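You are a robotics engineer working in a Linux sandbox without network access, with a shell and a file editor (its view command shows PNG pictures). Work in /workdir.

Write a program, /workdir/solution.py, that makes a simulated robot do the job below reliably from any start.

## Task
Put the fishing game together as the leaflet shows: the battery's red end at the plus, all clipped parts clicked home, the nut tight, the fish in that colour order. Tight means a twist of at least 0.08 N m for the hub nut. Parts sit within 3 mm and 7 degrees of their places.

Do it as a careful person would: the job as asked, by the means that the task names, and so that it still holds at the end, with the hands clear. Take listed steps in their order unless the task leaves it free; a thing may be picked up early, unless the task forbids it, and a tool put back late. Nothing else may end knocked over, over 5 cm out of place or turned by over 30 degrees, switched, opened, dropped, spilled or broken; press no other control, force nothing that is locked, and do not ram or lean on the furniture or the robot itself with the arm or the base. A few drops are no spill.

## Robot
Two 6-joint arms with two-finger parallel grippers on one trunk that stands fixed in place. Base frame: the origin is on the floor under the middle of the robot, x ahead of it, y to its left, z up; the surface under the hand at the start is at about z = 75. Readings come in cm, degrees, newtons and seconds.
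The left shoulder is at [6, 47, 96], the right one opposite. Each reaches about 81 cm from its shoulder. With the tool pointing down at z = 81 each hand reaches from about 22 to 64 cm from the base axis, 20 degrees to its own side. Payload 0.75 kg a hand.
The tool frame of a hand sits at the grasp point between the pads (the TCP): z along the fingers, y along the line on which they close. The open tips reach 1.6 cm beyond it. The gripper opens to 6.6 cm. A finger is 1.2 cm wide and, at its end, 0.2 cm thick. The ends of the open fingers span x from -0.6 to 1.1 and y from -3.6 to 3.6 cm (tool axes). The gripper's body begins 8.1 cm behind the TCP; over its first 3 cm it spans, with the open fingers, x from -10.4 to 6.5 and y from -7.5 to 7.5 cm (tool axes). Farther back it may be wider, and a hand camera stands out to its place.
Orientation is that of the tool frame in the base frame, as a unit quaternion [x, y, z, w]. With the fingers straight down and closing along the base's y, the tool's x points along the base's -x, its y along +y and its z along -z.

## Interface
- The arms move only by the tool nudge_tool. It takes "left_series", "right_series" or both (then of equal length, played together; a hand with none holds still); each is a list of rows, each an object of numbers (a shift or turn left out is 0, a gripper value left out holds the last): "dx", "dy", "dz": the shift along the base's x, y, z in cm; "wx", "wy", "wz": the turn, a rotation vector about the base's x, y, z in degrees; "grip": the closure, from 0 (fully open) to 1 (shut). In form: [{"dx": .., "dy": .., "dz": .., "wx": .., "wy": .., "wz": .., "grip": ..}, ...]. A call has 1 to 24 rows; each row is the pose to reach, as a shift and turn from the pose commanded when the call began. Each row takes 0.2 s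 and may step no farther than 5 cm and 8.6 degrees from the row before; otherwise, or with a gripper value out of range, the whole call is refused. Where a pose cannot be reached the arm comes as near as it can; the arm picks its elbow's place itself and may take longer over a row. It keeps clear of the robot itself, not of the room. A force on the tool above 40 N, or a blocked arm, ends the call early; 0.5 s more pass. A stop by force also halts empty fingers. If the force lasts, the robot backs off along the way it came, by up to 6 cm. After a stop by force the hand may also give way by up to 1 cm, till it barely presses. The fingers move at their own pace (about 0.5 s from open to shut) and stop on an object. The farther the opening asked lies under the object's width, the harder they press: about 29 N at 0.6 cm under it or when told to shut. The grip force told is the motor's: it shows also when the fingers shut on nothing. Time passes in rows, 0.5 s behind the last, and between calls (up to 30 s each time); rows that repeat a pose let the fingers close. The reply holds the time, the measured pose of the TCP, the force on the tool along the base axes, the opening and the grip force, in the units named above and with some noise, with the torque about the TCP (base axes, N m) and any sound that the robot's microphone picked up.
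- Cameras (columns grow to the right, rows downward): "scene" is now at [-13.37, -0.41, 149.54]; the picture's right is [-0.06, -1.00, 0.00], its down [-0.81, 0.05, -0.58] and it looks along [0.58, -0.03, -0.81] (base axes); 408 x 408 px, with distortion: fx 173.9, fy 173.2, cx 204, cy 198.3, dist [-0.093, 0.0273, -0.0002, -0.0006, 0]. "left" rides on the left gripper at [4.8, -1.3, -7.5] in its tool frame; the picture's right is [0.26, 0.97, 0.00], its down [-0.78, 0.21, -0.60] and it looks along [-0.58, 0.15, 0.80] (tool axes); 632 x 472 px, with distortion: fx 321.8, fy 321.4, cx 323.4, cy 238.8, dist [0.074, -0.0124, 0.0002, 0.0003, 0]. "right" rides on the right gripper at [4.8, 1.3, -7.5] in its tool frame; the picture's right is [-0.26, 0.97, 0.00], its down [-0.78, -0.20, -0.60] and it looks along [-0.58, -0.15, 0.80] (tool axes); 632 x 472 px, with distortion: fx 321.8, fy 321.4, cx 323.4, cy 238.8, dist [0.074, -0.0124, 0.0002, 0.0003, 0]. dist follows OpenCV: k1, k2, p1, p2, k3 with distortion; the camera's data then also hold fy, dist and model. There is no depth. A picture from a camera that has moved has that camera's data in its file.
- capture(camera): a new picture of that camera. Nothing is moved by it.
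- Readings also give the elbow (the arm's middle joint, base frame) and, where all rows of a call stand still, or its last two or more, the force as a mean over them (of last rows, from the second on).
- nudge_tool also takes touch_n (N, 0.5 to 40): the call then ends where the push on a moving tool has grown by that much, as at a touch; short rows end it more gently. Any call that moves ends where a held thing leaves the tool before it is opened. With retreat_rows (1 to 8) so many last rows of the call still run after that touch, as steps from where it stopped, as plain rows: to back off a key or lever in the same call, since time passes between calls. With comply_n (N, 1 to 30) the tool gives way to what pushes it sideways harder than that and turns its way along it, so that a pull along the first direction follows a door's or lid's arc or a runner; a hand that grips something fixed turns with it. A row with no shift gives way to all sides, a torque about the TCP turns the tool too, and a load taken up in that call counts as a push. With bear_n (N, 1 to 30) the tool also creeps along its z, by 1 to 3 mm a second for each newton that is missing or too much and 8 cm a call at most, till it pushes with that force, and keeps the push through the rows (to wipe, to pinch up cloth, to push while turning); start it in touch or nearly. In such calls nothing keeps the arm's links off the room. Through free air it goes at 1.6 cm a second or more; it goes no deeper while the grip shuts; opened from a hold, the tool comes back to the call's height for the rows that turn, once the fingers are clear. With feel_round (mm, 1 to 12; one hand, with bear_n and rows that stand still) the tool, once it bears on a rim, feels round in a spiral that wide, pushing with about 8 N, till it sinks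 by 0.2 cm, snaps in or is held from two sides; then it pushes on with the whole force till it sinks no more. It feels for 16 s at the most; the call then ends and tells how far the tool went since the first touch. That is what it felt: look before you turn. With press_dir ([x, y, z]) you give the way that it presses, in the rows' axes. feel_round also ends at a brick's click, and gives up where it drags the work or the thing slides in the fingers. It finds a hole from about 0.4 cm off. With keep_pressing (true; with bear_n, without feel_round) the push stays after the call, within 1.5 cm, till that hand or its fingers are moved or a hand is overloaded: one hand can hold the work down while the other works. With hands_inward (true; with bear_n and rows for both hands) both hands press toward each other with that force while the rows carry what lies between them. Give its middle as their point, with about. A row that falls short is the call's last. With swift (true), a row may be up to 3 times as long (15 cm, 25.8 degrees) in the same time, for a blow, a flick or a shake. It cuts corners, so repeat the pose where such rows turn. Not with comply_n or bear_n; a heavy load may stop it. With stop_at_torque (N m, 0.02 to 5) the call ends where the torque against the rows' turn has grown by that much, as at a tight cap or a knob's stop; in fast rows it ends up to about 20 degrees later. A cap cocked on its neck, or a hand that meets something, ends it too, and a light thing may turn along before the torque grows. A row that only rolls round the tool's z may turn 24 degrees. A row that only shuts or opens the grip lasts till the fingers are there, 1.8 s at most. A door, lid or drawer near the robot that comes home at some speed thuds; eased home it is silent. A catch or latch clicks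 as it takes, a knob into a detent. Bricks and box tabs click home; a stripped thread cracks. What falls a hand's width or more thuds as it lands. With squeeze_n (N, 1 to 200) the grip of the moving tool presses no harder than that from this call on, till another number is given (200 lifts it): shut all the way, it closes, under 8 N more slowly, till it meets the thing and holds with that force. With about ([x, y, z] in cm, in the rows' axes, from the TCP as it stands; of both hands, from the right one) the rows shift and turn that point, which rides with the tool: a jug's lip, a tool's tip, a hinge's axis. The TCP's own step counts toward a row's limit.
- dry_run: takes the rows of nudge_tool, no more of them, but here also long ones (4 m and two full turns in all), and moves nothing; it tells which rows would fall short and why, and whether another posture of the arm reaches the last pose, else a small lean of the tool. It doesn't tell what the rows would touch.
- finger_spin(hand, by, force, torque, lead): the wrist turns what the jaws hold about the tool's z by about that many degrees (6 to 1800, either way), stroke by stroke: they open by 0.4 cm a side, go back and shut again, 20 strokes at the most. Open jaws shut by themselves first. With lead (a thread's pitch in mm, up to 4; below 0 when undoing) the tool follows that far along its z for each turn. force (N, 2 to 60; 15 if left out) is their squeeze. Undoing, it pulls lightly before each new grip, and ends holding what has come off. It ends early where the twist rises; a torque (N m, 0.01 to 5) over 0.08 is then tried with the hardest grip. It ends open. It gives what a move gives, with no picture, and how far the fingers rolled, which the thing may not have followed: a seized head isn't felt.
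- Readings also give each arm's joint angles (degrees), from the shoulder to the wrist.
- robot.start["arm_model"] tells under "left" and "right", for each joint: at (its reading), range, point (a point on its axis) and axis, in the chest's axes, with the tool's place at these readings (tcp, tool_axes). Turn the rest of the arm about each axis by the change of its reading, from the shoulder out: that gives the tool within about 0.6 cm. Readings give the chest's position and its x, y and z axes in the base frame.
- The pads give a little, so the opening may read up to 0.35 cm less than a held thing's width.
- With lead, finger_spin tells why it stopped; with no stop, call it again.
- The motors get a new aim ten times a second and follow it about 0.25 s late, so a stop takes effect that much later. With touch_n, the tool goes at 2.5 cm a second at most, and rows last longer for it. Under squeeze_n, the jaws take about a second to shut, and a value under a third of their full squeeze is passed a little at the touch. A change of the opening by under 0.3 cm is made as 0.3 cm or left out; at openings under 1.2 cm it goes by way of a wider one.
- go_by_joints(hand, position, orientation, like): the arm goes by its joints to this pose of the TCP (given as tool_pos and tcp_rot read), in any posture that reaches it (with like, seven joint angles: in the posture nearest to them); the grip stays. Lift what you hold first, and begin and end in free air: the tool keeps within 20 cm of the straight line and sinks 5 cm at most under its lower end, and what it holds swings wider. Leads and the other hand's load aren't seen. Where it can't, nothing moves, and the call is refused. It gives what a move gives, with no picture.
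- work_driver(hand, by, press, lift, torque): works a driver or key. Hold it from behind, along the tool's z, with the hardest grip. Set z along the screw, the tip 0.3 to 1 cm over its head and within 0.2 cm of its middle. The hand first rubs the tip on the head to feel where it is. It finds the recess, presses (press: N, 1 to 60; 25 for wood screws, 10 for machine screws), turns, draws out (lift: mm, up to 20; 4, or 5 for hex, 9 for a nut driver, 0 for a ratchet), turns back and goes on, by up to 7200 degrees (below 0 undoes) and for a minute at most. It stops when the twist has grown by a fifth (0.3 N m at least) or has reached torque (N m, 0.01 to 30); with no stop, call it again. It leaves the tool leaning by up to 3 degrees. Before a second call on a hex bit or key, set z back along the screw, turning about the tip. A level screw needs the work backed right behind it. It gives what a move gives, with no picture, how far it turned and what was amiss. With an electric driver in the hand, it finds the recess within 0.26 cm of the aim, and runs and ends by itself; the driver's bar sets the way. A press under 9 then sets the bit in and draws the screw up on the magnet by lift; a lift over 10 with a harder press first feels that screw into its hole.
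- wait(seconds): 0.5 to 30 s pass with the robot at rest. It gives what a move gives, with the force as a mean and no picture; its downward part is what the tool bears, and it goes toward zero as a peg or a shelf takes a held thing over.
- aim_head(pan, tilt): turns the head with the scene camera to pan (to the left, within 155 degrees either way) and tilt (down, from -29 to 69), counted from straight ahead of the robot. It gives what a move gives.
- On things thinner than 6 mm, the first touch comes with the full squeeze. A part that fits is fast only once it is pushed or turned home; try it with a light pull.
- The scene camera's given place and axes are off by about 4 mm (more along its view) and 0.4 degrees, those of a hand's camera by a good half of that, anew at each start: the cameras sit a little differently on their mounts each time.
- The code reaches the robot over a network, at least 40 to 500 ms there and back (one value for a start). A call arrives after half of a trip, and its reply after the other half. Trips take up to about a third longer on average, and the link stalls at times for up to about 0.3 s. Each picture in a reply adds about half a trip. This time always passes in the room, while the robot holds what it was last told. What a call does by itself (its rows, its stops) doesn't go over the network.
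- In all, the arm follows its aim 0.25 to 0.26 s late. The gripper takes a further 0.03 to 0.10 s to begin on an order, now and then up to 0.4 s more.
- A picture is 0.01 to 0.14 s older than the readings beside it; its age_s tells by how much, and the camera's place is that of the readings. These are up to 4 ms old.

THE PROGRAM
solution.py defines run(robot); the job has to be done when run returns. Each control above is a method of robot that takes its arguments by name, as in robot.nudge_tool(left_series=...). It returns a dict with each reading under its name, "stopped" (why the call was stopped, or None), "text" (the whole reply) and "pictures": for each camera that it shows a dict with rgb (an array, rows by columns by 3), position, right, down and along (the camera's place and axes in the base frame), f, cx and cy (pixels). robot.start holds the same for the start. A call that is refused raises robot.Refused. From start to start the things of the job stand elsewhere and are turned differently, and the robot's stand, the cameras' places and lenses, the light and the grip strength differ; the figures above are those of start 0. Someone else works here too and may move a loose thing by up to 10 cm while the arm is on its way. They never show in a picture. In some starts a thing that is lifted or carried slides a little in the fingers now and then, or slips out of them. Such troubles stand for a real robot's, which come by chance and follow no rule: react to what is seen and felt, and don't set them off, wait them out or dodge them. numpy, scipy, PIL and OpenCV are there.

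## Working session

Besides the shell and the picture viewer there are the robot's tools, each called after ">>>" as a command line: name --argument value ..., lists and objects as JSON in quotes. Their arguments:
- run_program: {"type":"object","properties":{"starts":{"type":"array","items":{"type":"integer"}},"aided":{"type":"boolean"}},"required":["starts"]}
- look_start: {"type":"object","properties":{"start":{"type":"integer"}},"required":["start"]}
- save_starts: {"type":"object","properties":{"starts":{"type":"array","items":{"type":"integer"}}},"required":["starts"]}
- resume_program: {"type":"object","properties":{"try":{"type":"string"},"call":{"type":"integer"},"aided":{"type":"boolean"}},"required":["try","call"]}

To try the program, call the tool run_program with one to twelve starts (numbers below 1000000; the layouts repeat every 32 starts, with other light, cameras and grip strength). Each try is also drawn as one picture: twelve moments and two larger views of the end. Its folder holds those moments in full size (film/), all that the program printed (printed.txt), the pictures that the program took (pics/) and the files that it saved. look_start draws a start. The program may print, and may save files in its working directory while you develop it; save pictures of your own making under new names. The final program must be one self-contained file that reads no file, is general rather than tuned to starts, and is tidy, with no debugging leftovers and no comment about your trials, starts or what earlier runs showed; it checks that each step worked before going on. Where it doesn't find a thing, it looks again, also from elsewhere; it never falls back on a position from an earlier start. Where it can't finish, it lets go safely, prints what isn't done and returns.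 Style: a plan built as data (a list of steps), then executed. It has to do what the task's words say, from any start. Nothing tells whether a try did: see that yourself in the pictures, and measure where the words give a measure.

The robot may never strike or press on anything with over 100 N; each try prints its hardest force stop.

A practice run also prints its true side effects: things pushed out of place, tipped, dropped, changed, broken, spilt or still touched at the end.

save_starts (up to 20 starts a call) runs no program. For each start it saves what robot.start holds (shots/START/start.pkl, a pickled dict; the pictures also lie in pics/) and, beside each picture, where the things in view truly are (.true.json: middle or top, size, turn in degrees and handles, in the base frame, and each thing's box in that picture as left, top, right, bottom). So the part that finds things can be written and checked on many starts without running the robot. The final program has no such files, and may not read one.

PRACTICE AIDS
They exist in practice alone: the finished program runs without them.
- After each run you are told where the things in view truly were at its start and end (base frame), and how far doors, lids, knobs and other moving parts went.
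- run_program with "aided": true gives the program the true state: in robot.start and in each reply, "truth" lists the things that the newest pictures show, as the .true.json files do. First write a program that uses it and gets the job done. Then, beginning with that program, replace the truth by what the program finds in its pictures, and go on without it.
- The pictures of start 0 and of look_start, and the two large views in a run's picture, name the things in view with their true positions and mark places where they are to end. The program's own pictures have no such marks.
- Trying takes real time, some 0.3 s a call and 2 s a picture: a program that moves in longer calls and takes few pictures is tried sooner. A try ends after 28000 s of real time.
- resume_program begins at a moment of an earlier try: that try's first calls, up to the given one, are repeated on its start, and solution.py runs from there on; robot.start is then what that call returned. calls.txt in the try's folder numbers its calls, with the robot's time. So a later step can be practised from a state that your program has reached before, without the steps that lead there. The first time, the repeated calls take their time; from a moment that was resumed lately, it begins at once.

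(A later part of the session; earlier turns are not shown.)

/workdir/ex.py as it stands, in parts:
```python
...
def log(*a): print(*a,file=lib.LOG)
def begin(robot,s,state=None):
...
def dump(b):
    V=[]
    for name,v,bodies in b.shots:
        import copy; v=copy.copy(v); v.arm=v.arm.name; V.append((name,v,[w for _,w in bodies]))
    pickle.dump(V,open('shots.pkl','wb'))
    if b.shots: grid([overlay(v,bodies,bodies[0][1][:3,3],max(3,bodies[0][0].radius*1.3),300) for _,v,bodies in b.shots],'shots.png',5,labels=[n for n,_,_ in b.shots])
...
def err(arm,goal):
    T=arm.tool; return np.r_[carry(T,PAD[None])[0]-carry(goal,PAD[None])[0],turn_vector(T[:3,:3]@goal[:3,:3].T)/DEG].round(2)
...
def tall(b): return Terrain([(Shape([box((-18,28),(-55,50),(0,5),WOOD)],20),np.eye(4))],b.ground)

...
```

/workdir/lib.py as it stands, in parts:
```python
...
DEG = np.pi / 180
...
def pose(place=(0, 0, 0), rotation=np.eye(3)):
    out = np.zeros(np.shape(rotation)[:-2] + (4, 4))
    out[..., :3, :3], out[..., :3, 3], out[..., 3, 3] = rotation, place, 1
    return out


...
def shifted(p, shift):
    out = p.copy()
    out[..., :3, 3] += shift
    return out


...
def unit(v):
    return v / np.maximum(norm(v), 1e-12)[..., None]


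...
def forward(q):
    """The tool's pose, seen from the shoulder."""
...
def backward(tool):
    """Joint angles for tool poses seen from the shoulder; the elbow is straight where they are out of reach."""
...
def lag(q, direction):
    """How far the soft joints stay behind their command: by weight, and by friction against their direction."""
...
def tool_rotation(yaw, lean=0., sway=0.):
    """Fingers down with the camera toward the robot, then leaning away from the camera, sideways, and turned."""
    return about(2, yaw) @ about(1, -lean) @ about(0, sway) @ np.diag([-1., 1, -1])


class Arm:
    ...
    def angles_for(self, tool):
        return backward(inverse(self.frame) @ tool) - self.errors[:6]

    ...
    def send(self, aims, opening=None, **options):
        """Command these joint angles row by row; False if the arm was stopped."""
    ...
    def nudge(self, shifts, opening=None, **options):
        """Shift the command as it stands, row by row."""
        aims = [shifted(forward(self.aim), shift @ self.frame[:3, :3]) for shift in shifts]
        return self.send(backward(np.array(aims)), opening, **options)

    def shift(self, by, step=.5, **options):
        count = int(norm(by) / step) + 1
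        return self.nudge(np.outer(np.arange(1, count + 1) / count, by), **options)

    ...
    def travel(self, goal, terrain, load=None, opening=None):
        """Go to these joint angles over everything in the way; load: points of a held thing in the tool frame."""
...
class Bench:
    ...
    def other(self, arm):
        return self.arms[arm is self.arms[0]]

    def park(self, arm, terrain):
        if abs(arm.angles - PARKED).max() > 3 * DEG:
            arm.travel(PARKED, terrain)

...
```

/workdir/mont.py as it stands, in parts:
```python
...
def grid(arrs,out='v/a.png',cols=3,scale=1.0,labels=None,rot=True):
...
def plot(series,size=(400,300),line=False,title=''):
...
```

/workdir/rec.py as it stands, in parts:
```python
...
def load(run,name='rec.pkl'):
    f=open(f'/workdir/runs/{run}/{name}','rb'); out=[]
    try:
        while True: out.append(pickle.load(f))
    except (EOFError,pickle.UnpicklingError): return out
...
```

```bash
cd /workdir && cat runs/016_start10/log.txt
```

```text
leg battery left cost 0.0 5.0 tilt 1 (array([-5. ,  5. ,  4.1]), array([1., 0., 0.]))
  refit battery 0.52 [-0.   -0.01  0.01] [-10.01  25.02   2.61]
   line_up [0.18 0.08 0.1 ]
   line_up [0.16 0.01 0.16]
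   line_up [ 0.23 -0.13  0.17]
   line_up [-0.    0.02 -0.05]
  at part [-0.3   0.35 -0.29]
  width 1.27
  tool for [0.]
  in hand 0.37 [ 0.02  0.    0.02  0.   -0.03 -0.  ]
   line_up [-0.06  0.02  0.07]
   line_up [ 0.03 -0.02  0.14]
down part [-5.01  4.97  4.19] F [0.0, 0.3, 2.6] w 1.27 t 137.7  
  refit battery 0.39 [ 0.02 -0.22 -0.  ] [-4.98  4.78  4.1 ]
truth (array([-5. ,  4.8,  4.1]), -89.0, 10)
leg battery right cost 0.0 1.0 tilt 0 None
  refit battery 0.4 [-0.   -0.01  0.01] [-4.98  4.78  4.1 ]
   line_up [ 0.08  0.15 -0.05]
   line_up [0.2  0.28 0.13]
   line_up [ 0.02 -0.06  0.21]
   line_up [-0.02 -0.15  0.16]
   line_up [ 0.02 -0.09  0.27]
   line_up [0.13 0.09 0.34]
   line_up [0.27 0.31 0.23]
  at part [-0.27 -0.64 -0.79]
  width 0.0
  tool for [0.1]
  in hand 0.16 [ 0.17 -0.01  0.01  0.   -0.06 -0.01]
   line_up [-0.04 -0.09  0.09]
   line_up [0.15 0.11 0.36]
   line_up [0.31 0.31 0.34]
   line_up [ 0.01 -0.04 -0.17]
saved battery.pkl at call 40
above part [ -0.01 -10.96   4.52] F [-3.6, -4.9, 2.2] w 0.0 t 181.5  
step part [  0.11 -10.82   4.45] F [-2.6, -3.6, 1.7] w 0.0 t 182.7  
step part [  0.17 -10.74   4.3 ] F [-0.7, -2.2, 2.9] w 0.0 t 183.9  
step part [  0.18 -10.73   3.96] F [-2.2, -2.4, 2.5] w 0.0 t 185.1  
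step part [  0.21 -10.69   3.65] F [-1.1, -1.6, 1.8] w 0.0 t 186.3  
step part [  0.25 -10.63   3.35] F [-0.8, -1.7, 2.8] w 0.0 t 187.4  
step part [  0.3  -10.57   3.1 ] F [0.1, -0.3, 3.4] w 0.0 t 188.6  
bear 8 part [  0.38 -10.5    1.29] F [0.3, 0.1, 6.2] w 0.0 t 190.6  
bear 15 part [  0.42 -10.5    1.27] F [-2.6, -4.3, 16.2] w 0.0 t 192.6  
bear 25 part [  0.47 -10.49   1.27] F [-7.9, -9.0, 29.2] w 0.0 t 194.6  
  refit battery 0.0 [0. 0. 0.] [  0.47 -10.49   1.27]
truth (array([-5. ,  6. ,  4.1]), -88.0, 84)
leg motor right cost 0.0 0.0 tilt 1 None
  refit motor 0.48 [-0.04  0.03  0.01] [  7.19 -38.78   1.36]
   line_up [ 0.19 -0.    0.06]
   line_up [-0.1  -0.02 -0.01]
  at part [-0.33 -0.07 -0.11]
  width 2.08
  tool for [1.5]
  in hand 0.25 [-0.26 -0.    0.09 -0.02  0.1   0.01]
   line_up [-0.02 -0.07  0.13]
   line_up [-0.07 -0.05 -0.26]
   line_up [-0.06 -0.07 -0.1 ]
   line_up [ 0.04 -0.    0.  ]
saved motor.pkl at call 66
above part [-0.04 -6.8   4.97] F [3.8, 5.3, -2.2] w 2.08 t 223.9  
step part [ 0.01 -6.76  4.95] F [3.5, 4.0, 0.2] w 2.08 t 225.0  
step part [ 0.02 -6.76  4.81] F [0.8, 3.2, 0.7] w 2.08 t 226.2  
step part [ 0.07 -6.73  4.75] F [-0.7, 0.6, 1.3] w 2.08 t 227.4  
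step part [ 0.1  -6.71  4.5 ] F [-0.1, 0.8, 2.6] w 2.08 t 228.6  
step part [ 0.1  -6.72  4.18] F [-0.2, -0.1, 3.5] w 2.08 t 229.8  
step part [ 0.12 -6.72  3.98] F [0.1, 1.1, 2.2] w 2.08 t 231.0  
step part [ 0.1  -6.69  3.66] F [-1.1, 0.7, 3.1] w 2.08 t 232.2  
bear 8 part [ 0.14 -6.66  3.59] F [-3.9, -3.0, 10.3] w 2.08 t 234.4  
bear 15 part [ 0.15 -6.63  3.57] F [-4.8, -4.1, 19.9] w 2.08 t 236.4  
bear 25 part [ 0.17 -6.61  3.56] F [-6.2, -7.5, 26.3] w 2.08 t 238.3  
  refit motor 0.14 [-0.15 -0.01 -0.03] [ 0.02 -6.62  3.53]
truth (array([ 0.1, -6.7,  3.6]), -89.0, 4)
leg cog left cost 1.2 2.2 tilt 20 None
  refit cog 0.21 [-0.02  0.08 -0.  ] [-13.75  32.77   1.99]
   line_up [ 0.05 -0.08 -0.05]
  at part [-0.04 -0.08 -0.03]
  width 2.13
  tool for [2.]
  in hand 0.19 [-0.07 -0.   -0.05  0.    0.   -0.08]
   line_up [-0.28 -0.03 -0.23]
   line_up [ 0.09 -0.    0.2 ]
   line_up [ 0.16 -0.09  0.25]
   line_up [ 0.12 -0.06  0.08]
   line_up [ 0.12 -0.01 -0.02]
   line_up [-0.04  0.28 -0.29]
   line_up [ 0.06 -0.02  0.56]
saved cog.pkl at call 97
above part [-0.2  -5.08  4.95] F [-0.3, -0.6, -1.1] w 2.13 t 274.8  
step part [-0.19 -5.15  5.  ] F [-5.1, 8.4, 0.2] w 2.13 t 276.0  
step part [-0.12 -5.29  5.04] F [-1.1, 0.9, 1.7] w 2.13 t 277.2  
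step part [-0.08 -5.34  5.05] F [-2.2, 4.7, 2.7] w 2.13 t 278.4  
step part [-0.   -5.42  4.91] F [-2.0, 2.7, 2.5] w 2.13 t 279.5  
step part [ 0.   -5.42  4.76] F [-1.3, 1.4, 3.7] w 2.13 t 280.8  
step part [ 0.09 -5.48  4.67] F [0.8, -2.6, 5.1] w 2.11 t 281.9  
bear 8 part [ 0.13 -5.56  4.63] F [-3.1, 6.5, 11.1] w 2.08 t 283.9  
bear 15 part [ 0.17 -5.59  4.59] F [-4.5, 8.2, 16.3] w 2.08 t 285.9  
bear 25 part [ 0.22 -5.64  4.33] F [-11.4, 20.4, 27.3] w 2.08 t 287.9  heard: snap, snap
  refit cog 0.13 [-0.11  0.14  0.  ] [ 0.11 -5.49  4.34]
truth (array([ 0.1, -5.4,  4.4]), -39.0, 0)
leg housing right cost 0.9 1.3 tilt 20 None
  refit housing 0.7 [ 0.02 -0.01  0.02] [ -3.73 -29.01   2.47]
   line_up [0.07 0.   0.09]
  at part [ 0.07 -0.12  0.  ]
  width 5.83
  tool for [0.4]
  in hand 0.62 [ 0.01  0.03 -0.02 -0.    0.   -0.  ]
   line_up [0.01 0.09 0.04]
   line_up [0.02 0.17 0.01]
   line_up [-0.01  0.12  0.13]
   line_up [-0.07  0.02 -0.02]
   line_up [-0.07  0.02 -0.02]
   line_up [-0.1  -0.04  0.01]
   line_up [-0.09 -0.07  0.04]
saved housing.pkl at call 126
above part [ 0.03 -8.87  5.1 ] F [2.9, 3.5, 0.2] w 5.83 t 323.1  
step part [ 0.03 -8.85  5.02] F [-0.2, -0.2, 1.3] w 5.83 t 324.2  
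step part [ 0.04 -8.79  4.89] F [2.1, 1.0, 1.9] w 5.83 t 325.4  
step part [ 0.05 -8.8   4.72] F [0.1, -0.5, 4.0] w 5.83 t 326.6  
step part [ 0.04 -8.81  4.71] F [-0.6, 0.0, 6.1] w 5.83 t 327.9  
step part [ 0.05 -8.81  4.7 ] F [-2.5, -3.4, 10.9] w 5.83 t 329.0  
bear 8 part [ 0.04 -8.81  4.69] F [-3.0, -4.0, 9.6] w 5.83 t 331.0  
bear 15 part [ 0.06 -8.77  4.53] F [-3.3, -3.9, 15.2] w 5.83 t 333.0  
bear 25 part [ 0.09 -8.79  4.43] F [-3.7, -4.4, 26.0] w 5.83 t 334.9  heard: snap
  refit housing 0.7 [-0.05  0.01  0.01] [ 0.04 -8.78  4.44]
truth (array([ 0.1, -8.8,  4.4]), -91.0, 0)
saved end.pkl at call 137
```

```bash
cd /workdir && cat > solution.py <<'EOF'
import sys; sys.path.insert(0,'/workdir')
from ex import *
SL=np.array([.04,.03,.05,.08,.08,.3])*DEG
def ease(arm,tool,mode):
    goal=arm.angles_for(tool); e=goal-arm.angles; old=arm.direction; act=abs(e)>SL
    d=np.where(act,np.sign(e),old); aim=np.where(act,goal+lag(goal,d)+arm.w*d,arm.aim)
    first=backward(shifted(forward(aim),Z*.25)); q0=arm.angles
    arm.send(np.array([first,aim,aim] if mode else [first,aim])); arm.direction=d
    short=(goal-arm.angles)*d; rev=act&(d!=old)
    arm.w=np.where(rev,arm.w+.2*short,arm.w)
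    arm.aim=np.where(act,arm.angles+lag(arm.angles,d)+arm.w*d,arm.aim)
    log('  ',err(arm,tool)[:3],'e',(e/DEG).round(2),'r',((goal-arm.angles)/DEG).round(2))
def run(robot):
    b=begin(robot,10); R,L=b.arms; ter=tall(b); np.set_printoptions(precision=2,suppress=True,linewidth=200)
    for arm,place,lean,yaw in ((R,(2,-19,12),0,0),(R,(3,6,12),30,70),(R,(0,-8,12),10,120),(R,(0,3,12),0,20),(L,(0,-5,12),20,-60),(L,(-10,25,12),0,20),(L,(0,4,12),0,-20)):
      b.park(b.other(arm),ter)
      if not hasattr(arm,'w'): arm.w=np.zeros(6)
      for mode in (0,1):
        T=pose(place,tool_rotation(yaw*DEG,lean*DEG)); arm.travel(arm.angles_for(shifted(T,[3,-4+8*mode,4])),ter); arm.travel(arm.angles_for(shifted(T,Z*3)),ter); log(arm.name,place,mode,err(arm,shifted(T,Z*3))[:3],arm.w/DEG)
        for h in np.arange(2.5,-.1,-.5): ease(arm,shifted(T,Z*h),mode)
EOF
```

```text
(no output)
```

>>> resume_program --try "013_start10" --call 57

```text
start 10: the program ran to its end; ended at 283 s after 113 calls; force stops 0; side effects: none; picture: runs/017_start10/film.png
truly, at the start (base frame, cm): pond turntable middle [40.3, 20.5, 77.8], turned -90.0 degrees; red fish middle [42.9, -29.6, 78.1], turned -90.0 degrees; yellow fish middle [38.5, -24.0, 78.1], turned -90.0 degrees; white fish middle [47.3, -29.6, 78.1], turned -90.0 degrees; red fish middle [38.5, -35.2, 78.1], turned -90.0 degrees; yellow fish middle [42.9, -35.2, 78.1], turned -90.0 degrees; white fish middle [38.5, -29.6, 78.1], turned -90.0 degrees; red fish middle [47.3, -24.0, 78.1], turned -90.0 degrees; yellow fish middle [55.8, -37.2, 76.7], turned 167.0 degrees; white fish middle [42.9, -24.0, 78.1], turned -90.0 degrees; game battery middle [26.3, 20.0, 77.6], turned -90.0 degrees;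 geared motor middle [43.5, -43.8, 76.3], turned 178.0 degrees; drive cog middle [22.6, 27.7, 77.0], turned -131.0 degrees; motor housing middle [32.5, -34.0, 77.4], turned -90.0 degrees; hub nut middle [28.6, 12.6, 77.1], turned -124.0 degrees; fishing rod middle [26.3, -30.0, 77.5], turned -90.0 degrees
truly, at the end (base frame, cm): pond turntable middle [40.3, 20.5, 77.8], turned -90.0 degrees; red fish middle [42.9, -29.6, 78.1], turned -90.0 degrees; yellow fish middle [38.5, -24.0, 78.1], turned -90.0 degrees; white fish middle [47.3, -29.6, 78.1], turned -90.0 degrees; red fish middle [38.5, -35.2, 78.1], turned -90.0 degrees; yellow fish middle [42.9, -35.2, 78.1], turned -90.0 degrees; white fish middle [38.5, -29.6, 78.1], turned -90.0 degrees; red fish middle [47.3, -24.0, 78.1], turned -90.0 degrees; yellow fish middle [55.8, -37.2, 76.7], turned 167.0 degrees; white fish middle [42.9, -24.0, 78.1], turned -90.0 degrees; game battery middle [26.3, 20.0, 77.6], turned -90.0 degrees; geared motor middle [43.5, -43.8, 76.3], turned 178.0 degrees; drive cog middle [22.6, 27.7, 77.0], turned -131.0 degrees; motor housing middle [32.5, -34.0, 77.4], turned -90.0 degrees; hub nut middle [28.6, 12.6, 77.1], turned -124.0 degrees; fishing rod middle [26.3, -30.0, 77.5], turned -90.0 degrees
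```

```bash
cd /workdir && cat runs/017_start10/log.txt
```

```text
right (2, -19, 12) 0 [0.39 0.19 0.19] [0. 0. 0. 0. 0. 0.]
   [0.43 0.21 0.29] e [ 0.35  0.12  1.31 -0.54 -1.05  0.37] r [ 0.23 -0.31  1.1  -0.26 -0.44  0.01]
   [-0.12  0.   -0.04] e [ 0.23  0.13  1.52 -0.26 -1.3   0.01] r [-0.11  0.06 -0.18  0.03  0.02 -0.14]
   [-0.01  0.02  0.1 ] e [-0.12  0.52  0.22  0.03 -0.83 -0.14] r [-0.03  0.11  0.05  0.   -0.1  -0.16]
   [ 0.16 -0.01 -0.  ] e [-0.04  0.58  0.43 -0.   -0.95 -0.16] r [ 0.16 -0.07  0.1  -0.03  0.18 -0.08]
   [ 0.03 -0.13  0.02] e [ 0.16  0.42  0.47 -0.03 -0.66 -0.08] r [ 0.25 -0.13  0.24 -0.17 -0.49  0.08]
   [-0.07 -0.   -0.1 ] e [ 0.24  0.36  0.59 -0.17 -1.33  0.08] r [-0.05 -0.12 -0.04 -0.02 -0.03 -0.07]
right (2, -19, 12) 1 [-0.08  0.02 -0.06] [ 0.06 -0.06  0.    0.    0.    0.  ]
   [-0.1  -0.03  0.02] e [-0.04  0.55  0.12 -0.12 -0.55  0.01] r [-0.02  0.41 -0.57 -0.07  0.54  0.12]
   [ 0.06  0.05 -0.  ] e [-0.02  0.85 -0.15 -0.08 -0.32  0.12] r [ 0.04 -0.3   0.45 -0.11 -0.44  0.31]
   [0.14 0.05 0.06] e [ 0.04  0.15  0.85 -0.11 -1.29  0.31] r [ 0.09  0.05  0.05 -0.07  0.28  0.33]
   [-0.03  0.06  0.02] e [ 0.09  0.52  0.43 -0.07 -0.58  0.34] r [-0.1  -0.06  0.13  0.04 -0.17 -0.49]
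   [ 0.04 -0.07  0.11] e [-0.11  0.42  0.49  0.03 -1.02 -0.49] r [ 0.1   0.14  0.02  0.01 -0.1   0.3 ]
   [ 0.08 -0.03 -0.13] e [ 0.1   0.64  0.37  0.01 -0.94  0.3 ] r [ 0.1  -0.07 -0.18 -0.01  0.48  0.87]
right (3, 6, 12) 0 [-0.13 -0.02 -0.06] [ 0.04  0.02 -0.08  0.    0.    0.01]
   [-0.01  0.02  0.09] e [-0.32  0.25  0.72  1.37 -1.4  -1.1 ] r [-0.14 -0.01  0.28  0.6  -0.35 -0.16]
   [-0.06 -0.02 -0.01] e [-0.15  0.37  0.64  0.81 -1.06 -0.44] r [-0.1   0.06 -0.1   0.3  -0.   -0.23]
   [-0.    0.    0.03] e [-0.11  0.46  0.24  0.51 -0.71 -0.5 ] r [-0.05  0.07 -0.1   0.17  0.15 -0.28]
   [ 0.02 -0.02 -0.02] e [-0.05  0.48  0.22  0.39 -0.55 -0.56] r [-0.02  0.01 -0.05  0.2   0.07 -0.44]
   [-0.15 -0.05 -0.31] e [-0.02  0.42  0.25  0.43 -0.63 -0.74] r [-0.01 -0.36  0.24 -0.18 -0.63  0.51]
   [0.18 0.13 0.2 ] e [-0.01  0.06  0.53  0.06 -1.32  0.21] r [0.03 0.03 0.17 0.   0.35 0.23]
right (3, 6, 12) 1 [-0.05 -0.14 -0.04] [ 0.06  0.02 -0.02  0.12  0.    0.04]
   [-0.08 -0.06 -0.08] e [ 0.    0.72 -0.38  0.22 -0.11 -0.3 ] r [ 0.04  0.13 -0.44 -0.41  0.31  0.39]
   [-0.07 -0.02  0.05] e [ 0.04  0.52 -0.08 -0.2  -0.41  0.12] r [-0.04  0.07  0.02  0.05 -0.22  0.03]
   [ 0.13 -0.04 -0.09] e [-0.04  0.47  0.35  0.27 -0.93 -0.25] r [ 0.13 -0.09 -0.08 -0.11  0.28 -0.06]
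   [ 0.02 -0.07 -0.  ] e [ 0.13  0.32  0.24  0.11 -0.42 -0.34] r [ 0.08 -0.05  0.18  0.04 -0.4   0.04]
   [-0.    0.08  0.11] e [ 0.07  0.36  0.48  0.27 -1.09 -0.25] r [-0.09  0.02  0.17  0.21 -0.08 -0.14]
   [-0.04 -0.08 -0.17] e [-0.09  0.45  0.46  0.45 -0.77 -0.43] r [ 0.02 -0.02 -0.32 -0.12  0.26  0.52]
right (0, -8, 12) 0 [-0.11  0.05  0.18] [0.05 0.05 0.05 0.09 0.   0.04]
   [0.05 0.2  0.28] e [-0.18  0.84  0.04  0.11 -0.45 -0.54] r [-0.16  0.21  0.22  0.03  0.08 -0.26]
   [ 0.12 -0.1  -0.03] e [-0.16  0.6   0.63  0.1  -0.7  -0.42] r [ 0.27  0.13 -0.29 -0.21  0.4   0.33]
   [-0.09  0.   -0.01] e [ 0.26  0.53  0.11 -0.14 -0.38  0.17] r [-0.29  0.03 -0.    0.53 -0.09  0.06]
   [-0.02  0.04  0.  ] e [-0.3   0.44  0.37  0.61 -0.87 -0.11] r [ 0.05 -0.15  0.23 -0.21 -0.29 -0.23]
   [ 0.02  0.02 -0.01] e [ 0.04  0.27  0.59 -0.14 -1.06 -0.39] r [ 0.06 -0.1   0.13 -0.14 -0.09 -0.22]
   [ 0.03 -0.03 -0.02] e [ 0.06  0.33  0.47 -0.06 -0.85 -0.39] r [ 0.06 -0.04  0.02 -0.03 -0.02  0.08]
right (0, -8, 12) 1 [-0.05  0.19 -0.03] [ 0.02  0.05  0.05 -0.03  0.    0.09]
   [-0.05  0.13  0.01] e [-0.31  0.37  0.37  0.27 -0.37 -0.73] r [-0.25  0.11 -0.16  0.21  0.41 -0.62]
   [-0.01 -0.03 -0.06] e [-0.26  0.5   0.25  0.28 -0.37 -0.79] r [ 0.03 -0.09  0.03 -0.01 -0.11  0.32]
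   [ 0.05 -0.   -0.03] e [ 0.02  0.31  0.42  0.06 -0.89  0.15] r [ 0.05 -0.18  0.24  0.   -0.23  0.31]
   [-0.02 -0.06  0.02] e [ 0.05  0.23  0.61  0.08 -1.    0.14] r [ 0.04  0.03 -0.01  0.01 -0.17  0.04]
   [0.01 0.06 0.07] e [ 0.03  0.45  0.36  0.09 -0.94 -0.13] r [-0.03  0.19 -0.18 -0.06  0.34 -0.22]
   [-0.12 -0.07 -0.05] e [-0.03  0.62  0.17  0.02 -0.42 -0.39] r [ 0.02 -0.08  0.01 -0.12 -0.35 -0.19]
right (0, 3, 12) 0 [ 0.02 -0.01  0.04] [ 0.03  0.07  0.05 -0.03  0.    0.09]
   [ 0.05  0.02 -0.09] e [-0.12  0.2   0.66  0.36 -0.85  0.22] r [-0.08 -0.06 -0.07  0.28  0.23  0.14]
   [-0.02 -0.04  0.16] e [-0.08  0.14  0.52  0.28 -0.57  0.14] r [-0.07 -0.12  0.51  0.2  -0.71 -0.08]
   [ 0.    0.03 -0.17] e [-0.07  0.11  1.07  0.2  -1.49 -0.08] r [ 0.04  0.17 -0.65 -0.13  0.81 -0.17]
   [0.04 0.03 0.14] e [ 0.03  0.41 -0.12 -0.13  0.04 -0.17] r [ 0.1  -0.14  0.53 -0.21 -0.46 -0.09]
   [-0.01 -0.16 -0.01] e [ 0.09  0.11  1.03 -0.21 -1.22 -0.09] r [ 0.1   0.11 -0.23 -0.04 -0.11 -0.13]
   [-0.03 -0.03 -0.07] e [ 0.1   0.38  0.25 -0.04 -0.86 -0.13] r [-0.08 -0.07  0.    0.2  -0.08 -0.25]
right (0, 3, 12) 1 [ 0.2  -0.1   0.14] [ 0.07  0.07 -0.12  0.01 -0.05  0.09]
   [ 0.18 -0.    0.25] e [ 0.22  0.18  0.9   0.03 -1.06  0.13] r [ 0.18  0.09  0.32 -0.05 -0.15 -0.02]
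   [-0.05 -0.05 -0.07] e [ 0.17  0.3   0.9  -0.05 -0.94 -0.02] r [ 0.1   0.01 -0.16 -0.29 -0.    0.03]
   [-0.15  0.01 -0.11] e [ 0.09  0.23  0.4  -0.29 -0.78  0.04] r [-0.09 -0.33  0.38 -0.12 -0.53 -0.04]
   [0.09 0.14 0.32] e [-0.09 -0.09  0.91 -0.12 -1.3  -0.04] r [-0.11  0.28  0.1   0.28  0.2  -0.14]
   [-0.11  0.01 -0.27] e [-0.11  0.53  0.61  0.27 -0.56 -0.14] r [-0.08 -0.08 -0.39 -0.04  0.39 -0.2 ]
   [-0.11 -0.1  -0.02] e [-0.08  0.19  0.09 -0.05 -0.35 -0.2 ] r [-0.03 -0.03 -0.   -0.04 -0.36 -0.03]
left (0, -5, 12) 0 [-0.02 -0.02  0.09] [0. 0. 0. 0. 0. 0.]
   [0.06 0.   0.12] e [ 0.05 -0.11  1.36 -0.05 -1.31  0.24] r [ 0.01  0.11 -0.01 -0.19  0.03  0.28]
   [ 0.07 -0.02  0.04] e [ 0.02  0.17  0.83 -0.18 -0.87  0.26] r [-0.12 -0.27  0.61  0.23 -0.38  0.22]
   [ 0.    0.11 -0.09] e [-0.12 -0.18  1.39  0.24 -1.25  0.2 ] r [-0.01 -0.17  0.25 -0.1  -0.46  0.15]
   [ 0.02 -0.03  0.04] e [-0.01 -0.06  0.98 -0.1  -1.31  0.13] r [ 0.06  0.04 -0.03 -0.2   0.13  0.21]
   [ 0.06 -0.04  0.11] e [ 0.06  0.18  0.65 -0.19 -0.7   0.19] r [ 0.02  0.36 -0.59 -0.17  0.68  0.45]
   [-0.09  0.05 -0.11] e [ 0.02  0.53  0.04 -0.16 -0.12  0.43] r [ 0.01 -0.17  0.2   0.12 -0.39  0.3 ]
left (0, -5, 12) 1 [-0.17 -0.1   0.2 ] [ 0.01  0.05  0.   -0.03  0.    0.06]
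   [ 0.19  0.01 -0.11] e [ 0.18  0.56  0.17 -0.   -0.37 -0.18] r [-0.15 -0.28  0.33 -0.02 -0.   -0.18]
   [ 0.   -0.03  0.44] e [-0.15 -0.22  1.17 -0.01 -0.9  -0.2 ] r [-0.03  0.53 -0.28  0.14  0.17 -0.24]
   [-0.2  -0.09  0.  ] e [-0.02  0.62  0.51  0.14 -0.71 -0.25] r [ 0.1  -0.14  0.3   0.31 -0.3  -0.09]
   [ 0.13 -0.    0.  ] e [ 0.11 -0.02  1.04  0.32 -1.15 -0.11] r [-0.09 -0.18  0.35 -0.02 -0.11 -0.25]
   [-0.    0.02  0.03] e [-0.09 -0.04  1.03 -0.01 -0.94 -0.27] r [ 0.01  0.15 -0.24 -0.05  0.13 -0.23]
   [-0.19  0.08 -0.48] e [ 0.01  0.32  0.4  -0.04 -0.68 -0.25] r [ 0.16 -0.46  0.14 -0.16 -0.37 -0.14]
left (-10, 25, 12) 0 [ 0.05 -0.2   0.17] [-0.04 -0.2   0.07 -0.03  0.    0.06]
   [ 0.06 -0.18  0.38] e [ 0.38  0.55  0.79 -0.43 -1.04 -0.03] r [ 0.34  0.43  0.29 -0.45 -0.17 -0.16]
   [-0.07 -0.03  0.02] e [ 0.35  0.96  0.71 -0.44 -1.13 -0.16] r [ 0.13  0.03 -0.01 -0.02 -0.03 -0.12]
   [-0.01 -0.02  0.01] e [ 0.14  0.58  0.4  -0.02 -0.99 -0.13] r [-0.02 -0.04  0.07  0.1  -0.09 -0.09]
   [-0.03  0.01 -0.03] e [-0.01  0.52  0.47  0.1  -1.04 -0.1 ] r [-0.08 -0.06  0.    0.22 -0.05 -0.1 ]
   [ 0.01 -0.01  0.02] e [-0.07  0.52  0.38  0.22 -1.01 -0.1 ] r [-0.08  0.17 -0.21  0.14  0.33 -0.05]
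   [ 0.02  0.01 -0.06] e [-0.08  0.76  0.16  0.14 -0.62 -0.05] r [ 0.15 -0.23  0.2  -0.37 -0.24  0.02]
left (-10, 25, 12) 1 [-0.05  0.09 -0.04] [-0.02 -0.12  0.07  0.02  0.    0.06]
   [-0.    0.06 -0.05] e [-0.05  0.54  0.31  0.06 -1.01  0.32] r [-0.11  0.15 -0.32  0.1   0.37  0.26]
   [-0.05  0.09  0.04] e [-0.11  0.68  0.1   0.1  -0.59  0.25] r [-0.12 -0.08  0.19  0.17 -0.58 -0.26]
   [-0.04 -0.1   0.02] e [-0.11  0.46  0.6   0.18 -1.53 -0.27] r [ 0.24  0.12 -0.1  -0.16  0.28 -0.16]
   [-0.   -0.01 -0.12] e [ 0.24  0.68  0.29 -0.16 -0.67 -0.16] r [-0.07 -0.27  0.09  0.15 -0.03 -0.19]
   [ 0.11 -0.12  0.14] e [-0.06  0.3   0.47  0.16 -0.98 -0.19] r [-0.07  0.01  0.31  0.08 -0.12 -0.25]
   [0.01 0.   0.01] e [-0.06  0.6   0.67  0.09 -1.07 -0.26] r [-0.06  0.12 -0.15  0.07  0.23 -0.22]
left (0, 4, 12) 0 [-0.09  0.06 -0.3 ] [-0.02 -0.12  0.    0.    0.    0.11]
   [-0.09  0.1  -0.36] e [ 0.15 -0.36  1.07 -0.28 -1.26  0.06] r [ 0.19 -0.34 -0.05 -0.44 -0.18  0.13]
   [ 0.08 -0.06  0.06] e [ 0.19 -0.25  0.73 -0.44 -1.06  0.13] r [-0.09  0.05  0.02  0.15  0.21  0.08]
   [-0.13  0.09 -0.06] e [-0.08  0.16  0.76  0.15 -0.64  0.07] r [ 0.05  0.22 -0.54  0.02  0.1   0.24]
   [ 0.07 -0.04  0.15] e [ 0.06  0.36  0.16  0.02 -0.73  0.23] r [ 0.03  0.15 -0.   -0.17  0.11  0.23]
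   [-0.04  0.06 -0.03] e [ 0.03  0.31  0.66 -0.17 -0.71  0.23] r [ 0.09  0.44 -0.9  -0.25  0.63  0.44]
   [-0.03 -0.05  0.16] e [ 0.09  0.62 -0.28 -0.25 -0.17  0.44] r [ 0.02 -0.4   1.07  0.11 -0.96 -0.27]
left (0, 4, 12) 1 [-0.   -0.17  0.17] [ 0.01 -0.07 -0.21  0.06  0.    0.06]
   [ 0.19 -0.18  0.31] e [ 0.14  0.01  1.26 -0.1  -0.92  0.17] r [-0.02  0.02  0.55 -0.12  0.1   0.14]
   [0.   0.   0.06] e [-0.01  0.11  1.34 -0.12 -0.78  0.14] r [-0.04  0.06  0.01  0.09 -0.03  0.13]
   [0.05 0.03 0.01] e [-0.03  0.17  0.75  0.09 -0.89  0.13] r [-0.07 -0.07  0.15  0.01 -0.13  0.23]
   [-0.05 -0.08 -0.09] e [-0.06  0.07  0.85  0.01 -0.97  0.22] r [ 0.11 -0.54  0.86 -0.05 -0.62  0.4 ]
   [ 0.14  0.16 -0.24] e [ 0.11 -0.38  1.52 -0.05 -1.44  0.4 ] r [-0.12 -0.26  0.03 -0.22 -0.08  0.21]
   [-0.09 -0.03  0.14] e [-0.12 -0.08  0.65 -0.22 -0.88  0.21] r [ 0.17  0.63 -0.94 -0.19  0.73 -0.06]
```

```bash
cd /workdir && cat > solution.py <<'EOF'
import sys; sys.path.insert(0,'/workdir')
from ex import *
def run(robot):
    b=begin(robot,10); R,L=b.arms; ter=tall(b); out={}
    T=pose((0,3,12),tool_rotation(20*DEG,0.)); 
    def stairs(name,step,n,rows=1,hold=0):
        R.travel(R.angles_for(shifted(T,-step*n*.5-unit(step)*2+Z*4)),ter); R.shift(unit(step)*2); D=[]
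        for k in range(n):
            R.nudge([step*(j+1)/rows for j in range(rows)]+[step]*hold); D.append((R.aim.copy(),R.angles.copy(),np.array(R.reply['right_joint angles']),R.reply['time']))
        out[name]=D
    stairs('z.05',-Z*.05,40); stairs('z.5',-Z*.5,16); stairs('z.5 r3',-Z*.5,16,3,2); stairs('x.05',X*.05,30); stairs('x.5',X*.5,14)
    pickle.dump(out,open('st.pkl','wb'))
EOF
cat > t11.py <<'EOF'
from tools import *
out=pickle.load(open(f'runs/{sys.argv[1]}/st.pkl','rb')); ims=[]
for n,D in out.items():
    aim,q,J,t=map(np.array,zip(*D)); k=np.arange(len(D)); e=(q-aim)/DEG; A,B=forward(aim),forward(q); d=(B-A)[:,:3,3]
    ims+=[plot([(k,(q[:,j]-q[0,j])/DEG) for j in range(6)],(500,260),True,n+' q'),plot([(k,e[:,j]-e[:,j].mean()) for j in range(6)],(500,260),True,n+' q-aim'),plot([(k,d[:,j]-d[:,j].mean()) for j in range(3)],(500,260),True,n+' pos err')]
grid(ims,'v/a.png',3,rot=False)
EOF
```

```text
(no output)
```

>>> resume_program --try "013_start10" --call 57

```text
start 10: the program ran to its end; ended at 259 s after 126 calls; force stops 0; side effects: none; picture: runs/018_start10/film.png
truly, at the start (base frame, cm): pond turntable middle [40.3, 20.5, 77.8], turned -90.0 degrees; red fish middle [42.9, -29.6, 78.1], turned -90.0 degrees; yellow fish middle [38.5, -24.0, 78.1], turned -90.0 degrees; white fish middle [47.3, -29.6, 78.1], turned -90.0 degrees; red fish middle [38.5, -35.2, 78.1], turned -90.0 degrees; yellow fish middle [42.9, -35.2, 78.1], turned -90.0 degrees; white fish middle [38.5, -29.6, 78.1], turned -90.0 degrees; red fish middle [47.3, -24.0, 78.1], turned -90.0 degrees; yellow fish middle [55.8, -37.2, 76.7], turned 167.0 degrees; white fish middle [42.9, -24.0, 78.1], turned -90.0 degrees; game battery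 middle [26.3, 20.0, 77.6], turned -90.0 degrees; geared motor middle [43.5, -43.8, 76.3], turned 178.0 degrees; drive cog middle [22.6, 27.7, 77.0], turned -131.0 degrees; motor housing middle [32.5, -34.0, 77.4], turned -90.0 degrees; hub nut middle [28.6, 12.6, 77.1], turned -124.0 degrees; fishing rod middle [26.3, -30.0, 77.5], turned -90.0 degrees
truly, at the end (base frame, cm): pond turntable middle [40.3, 20.5, 77.8], turned -90.0 degrees; red fish middle [42.9, -29.6, 78.1], turned -90.0 degrees; yellow fish middle [38.5, -24.0, 78.1], turned -90.0 degrees; white fish middle [47.3, -29.6, 78.1], turned -90.0 degrees; red fish middle [38.5, -35.2, 78.1], turned -90.0 degrees; yellow fish middle [42.9, -35.2, 78.1], turned -90.0 degrees; white fish middle [38.5, -29.6, 78.1], turned -90.0 degrees; red fish middle [47.3, -24.0, 78.1], turned -90.0 degrees; white fish middle [42.9, -24.0, 78.1], turned -90.0 degrees; game battery middle [26.3, 20.0, 77.6], turned -90.0 degrees; drive cog middle [22.6, 27.7, 77.0], turned -131.0 degrees; motor housing middle [32.5, -34.0, 77.4], turned -90.0 degrees; hub nut middle [28.6, 12.6, 77.1], turned -124.0 degrees; fishing rod middle [26.3, -30.0, 77.5], turned -90.0 degrees; fishing rod middle [22.7, -30.0, 77.5], turned -90.0 degrees; game base middle [36.3, -5.0, 79.5], turned -90.0 degrees
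```

```bash
cd /workdir && python3 t11.py 018_start10
```

```text
(no output)
```

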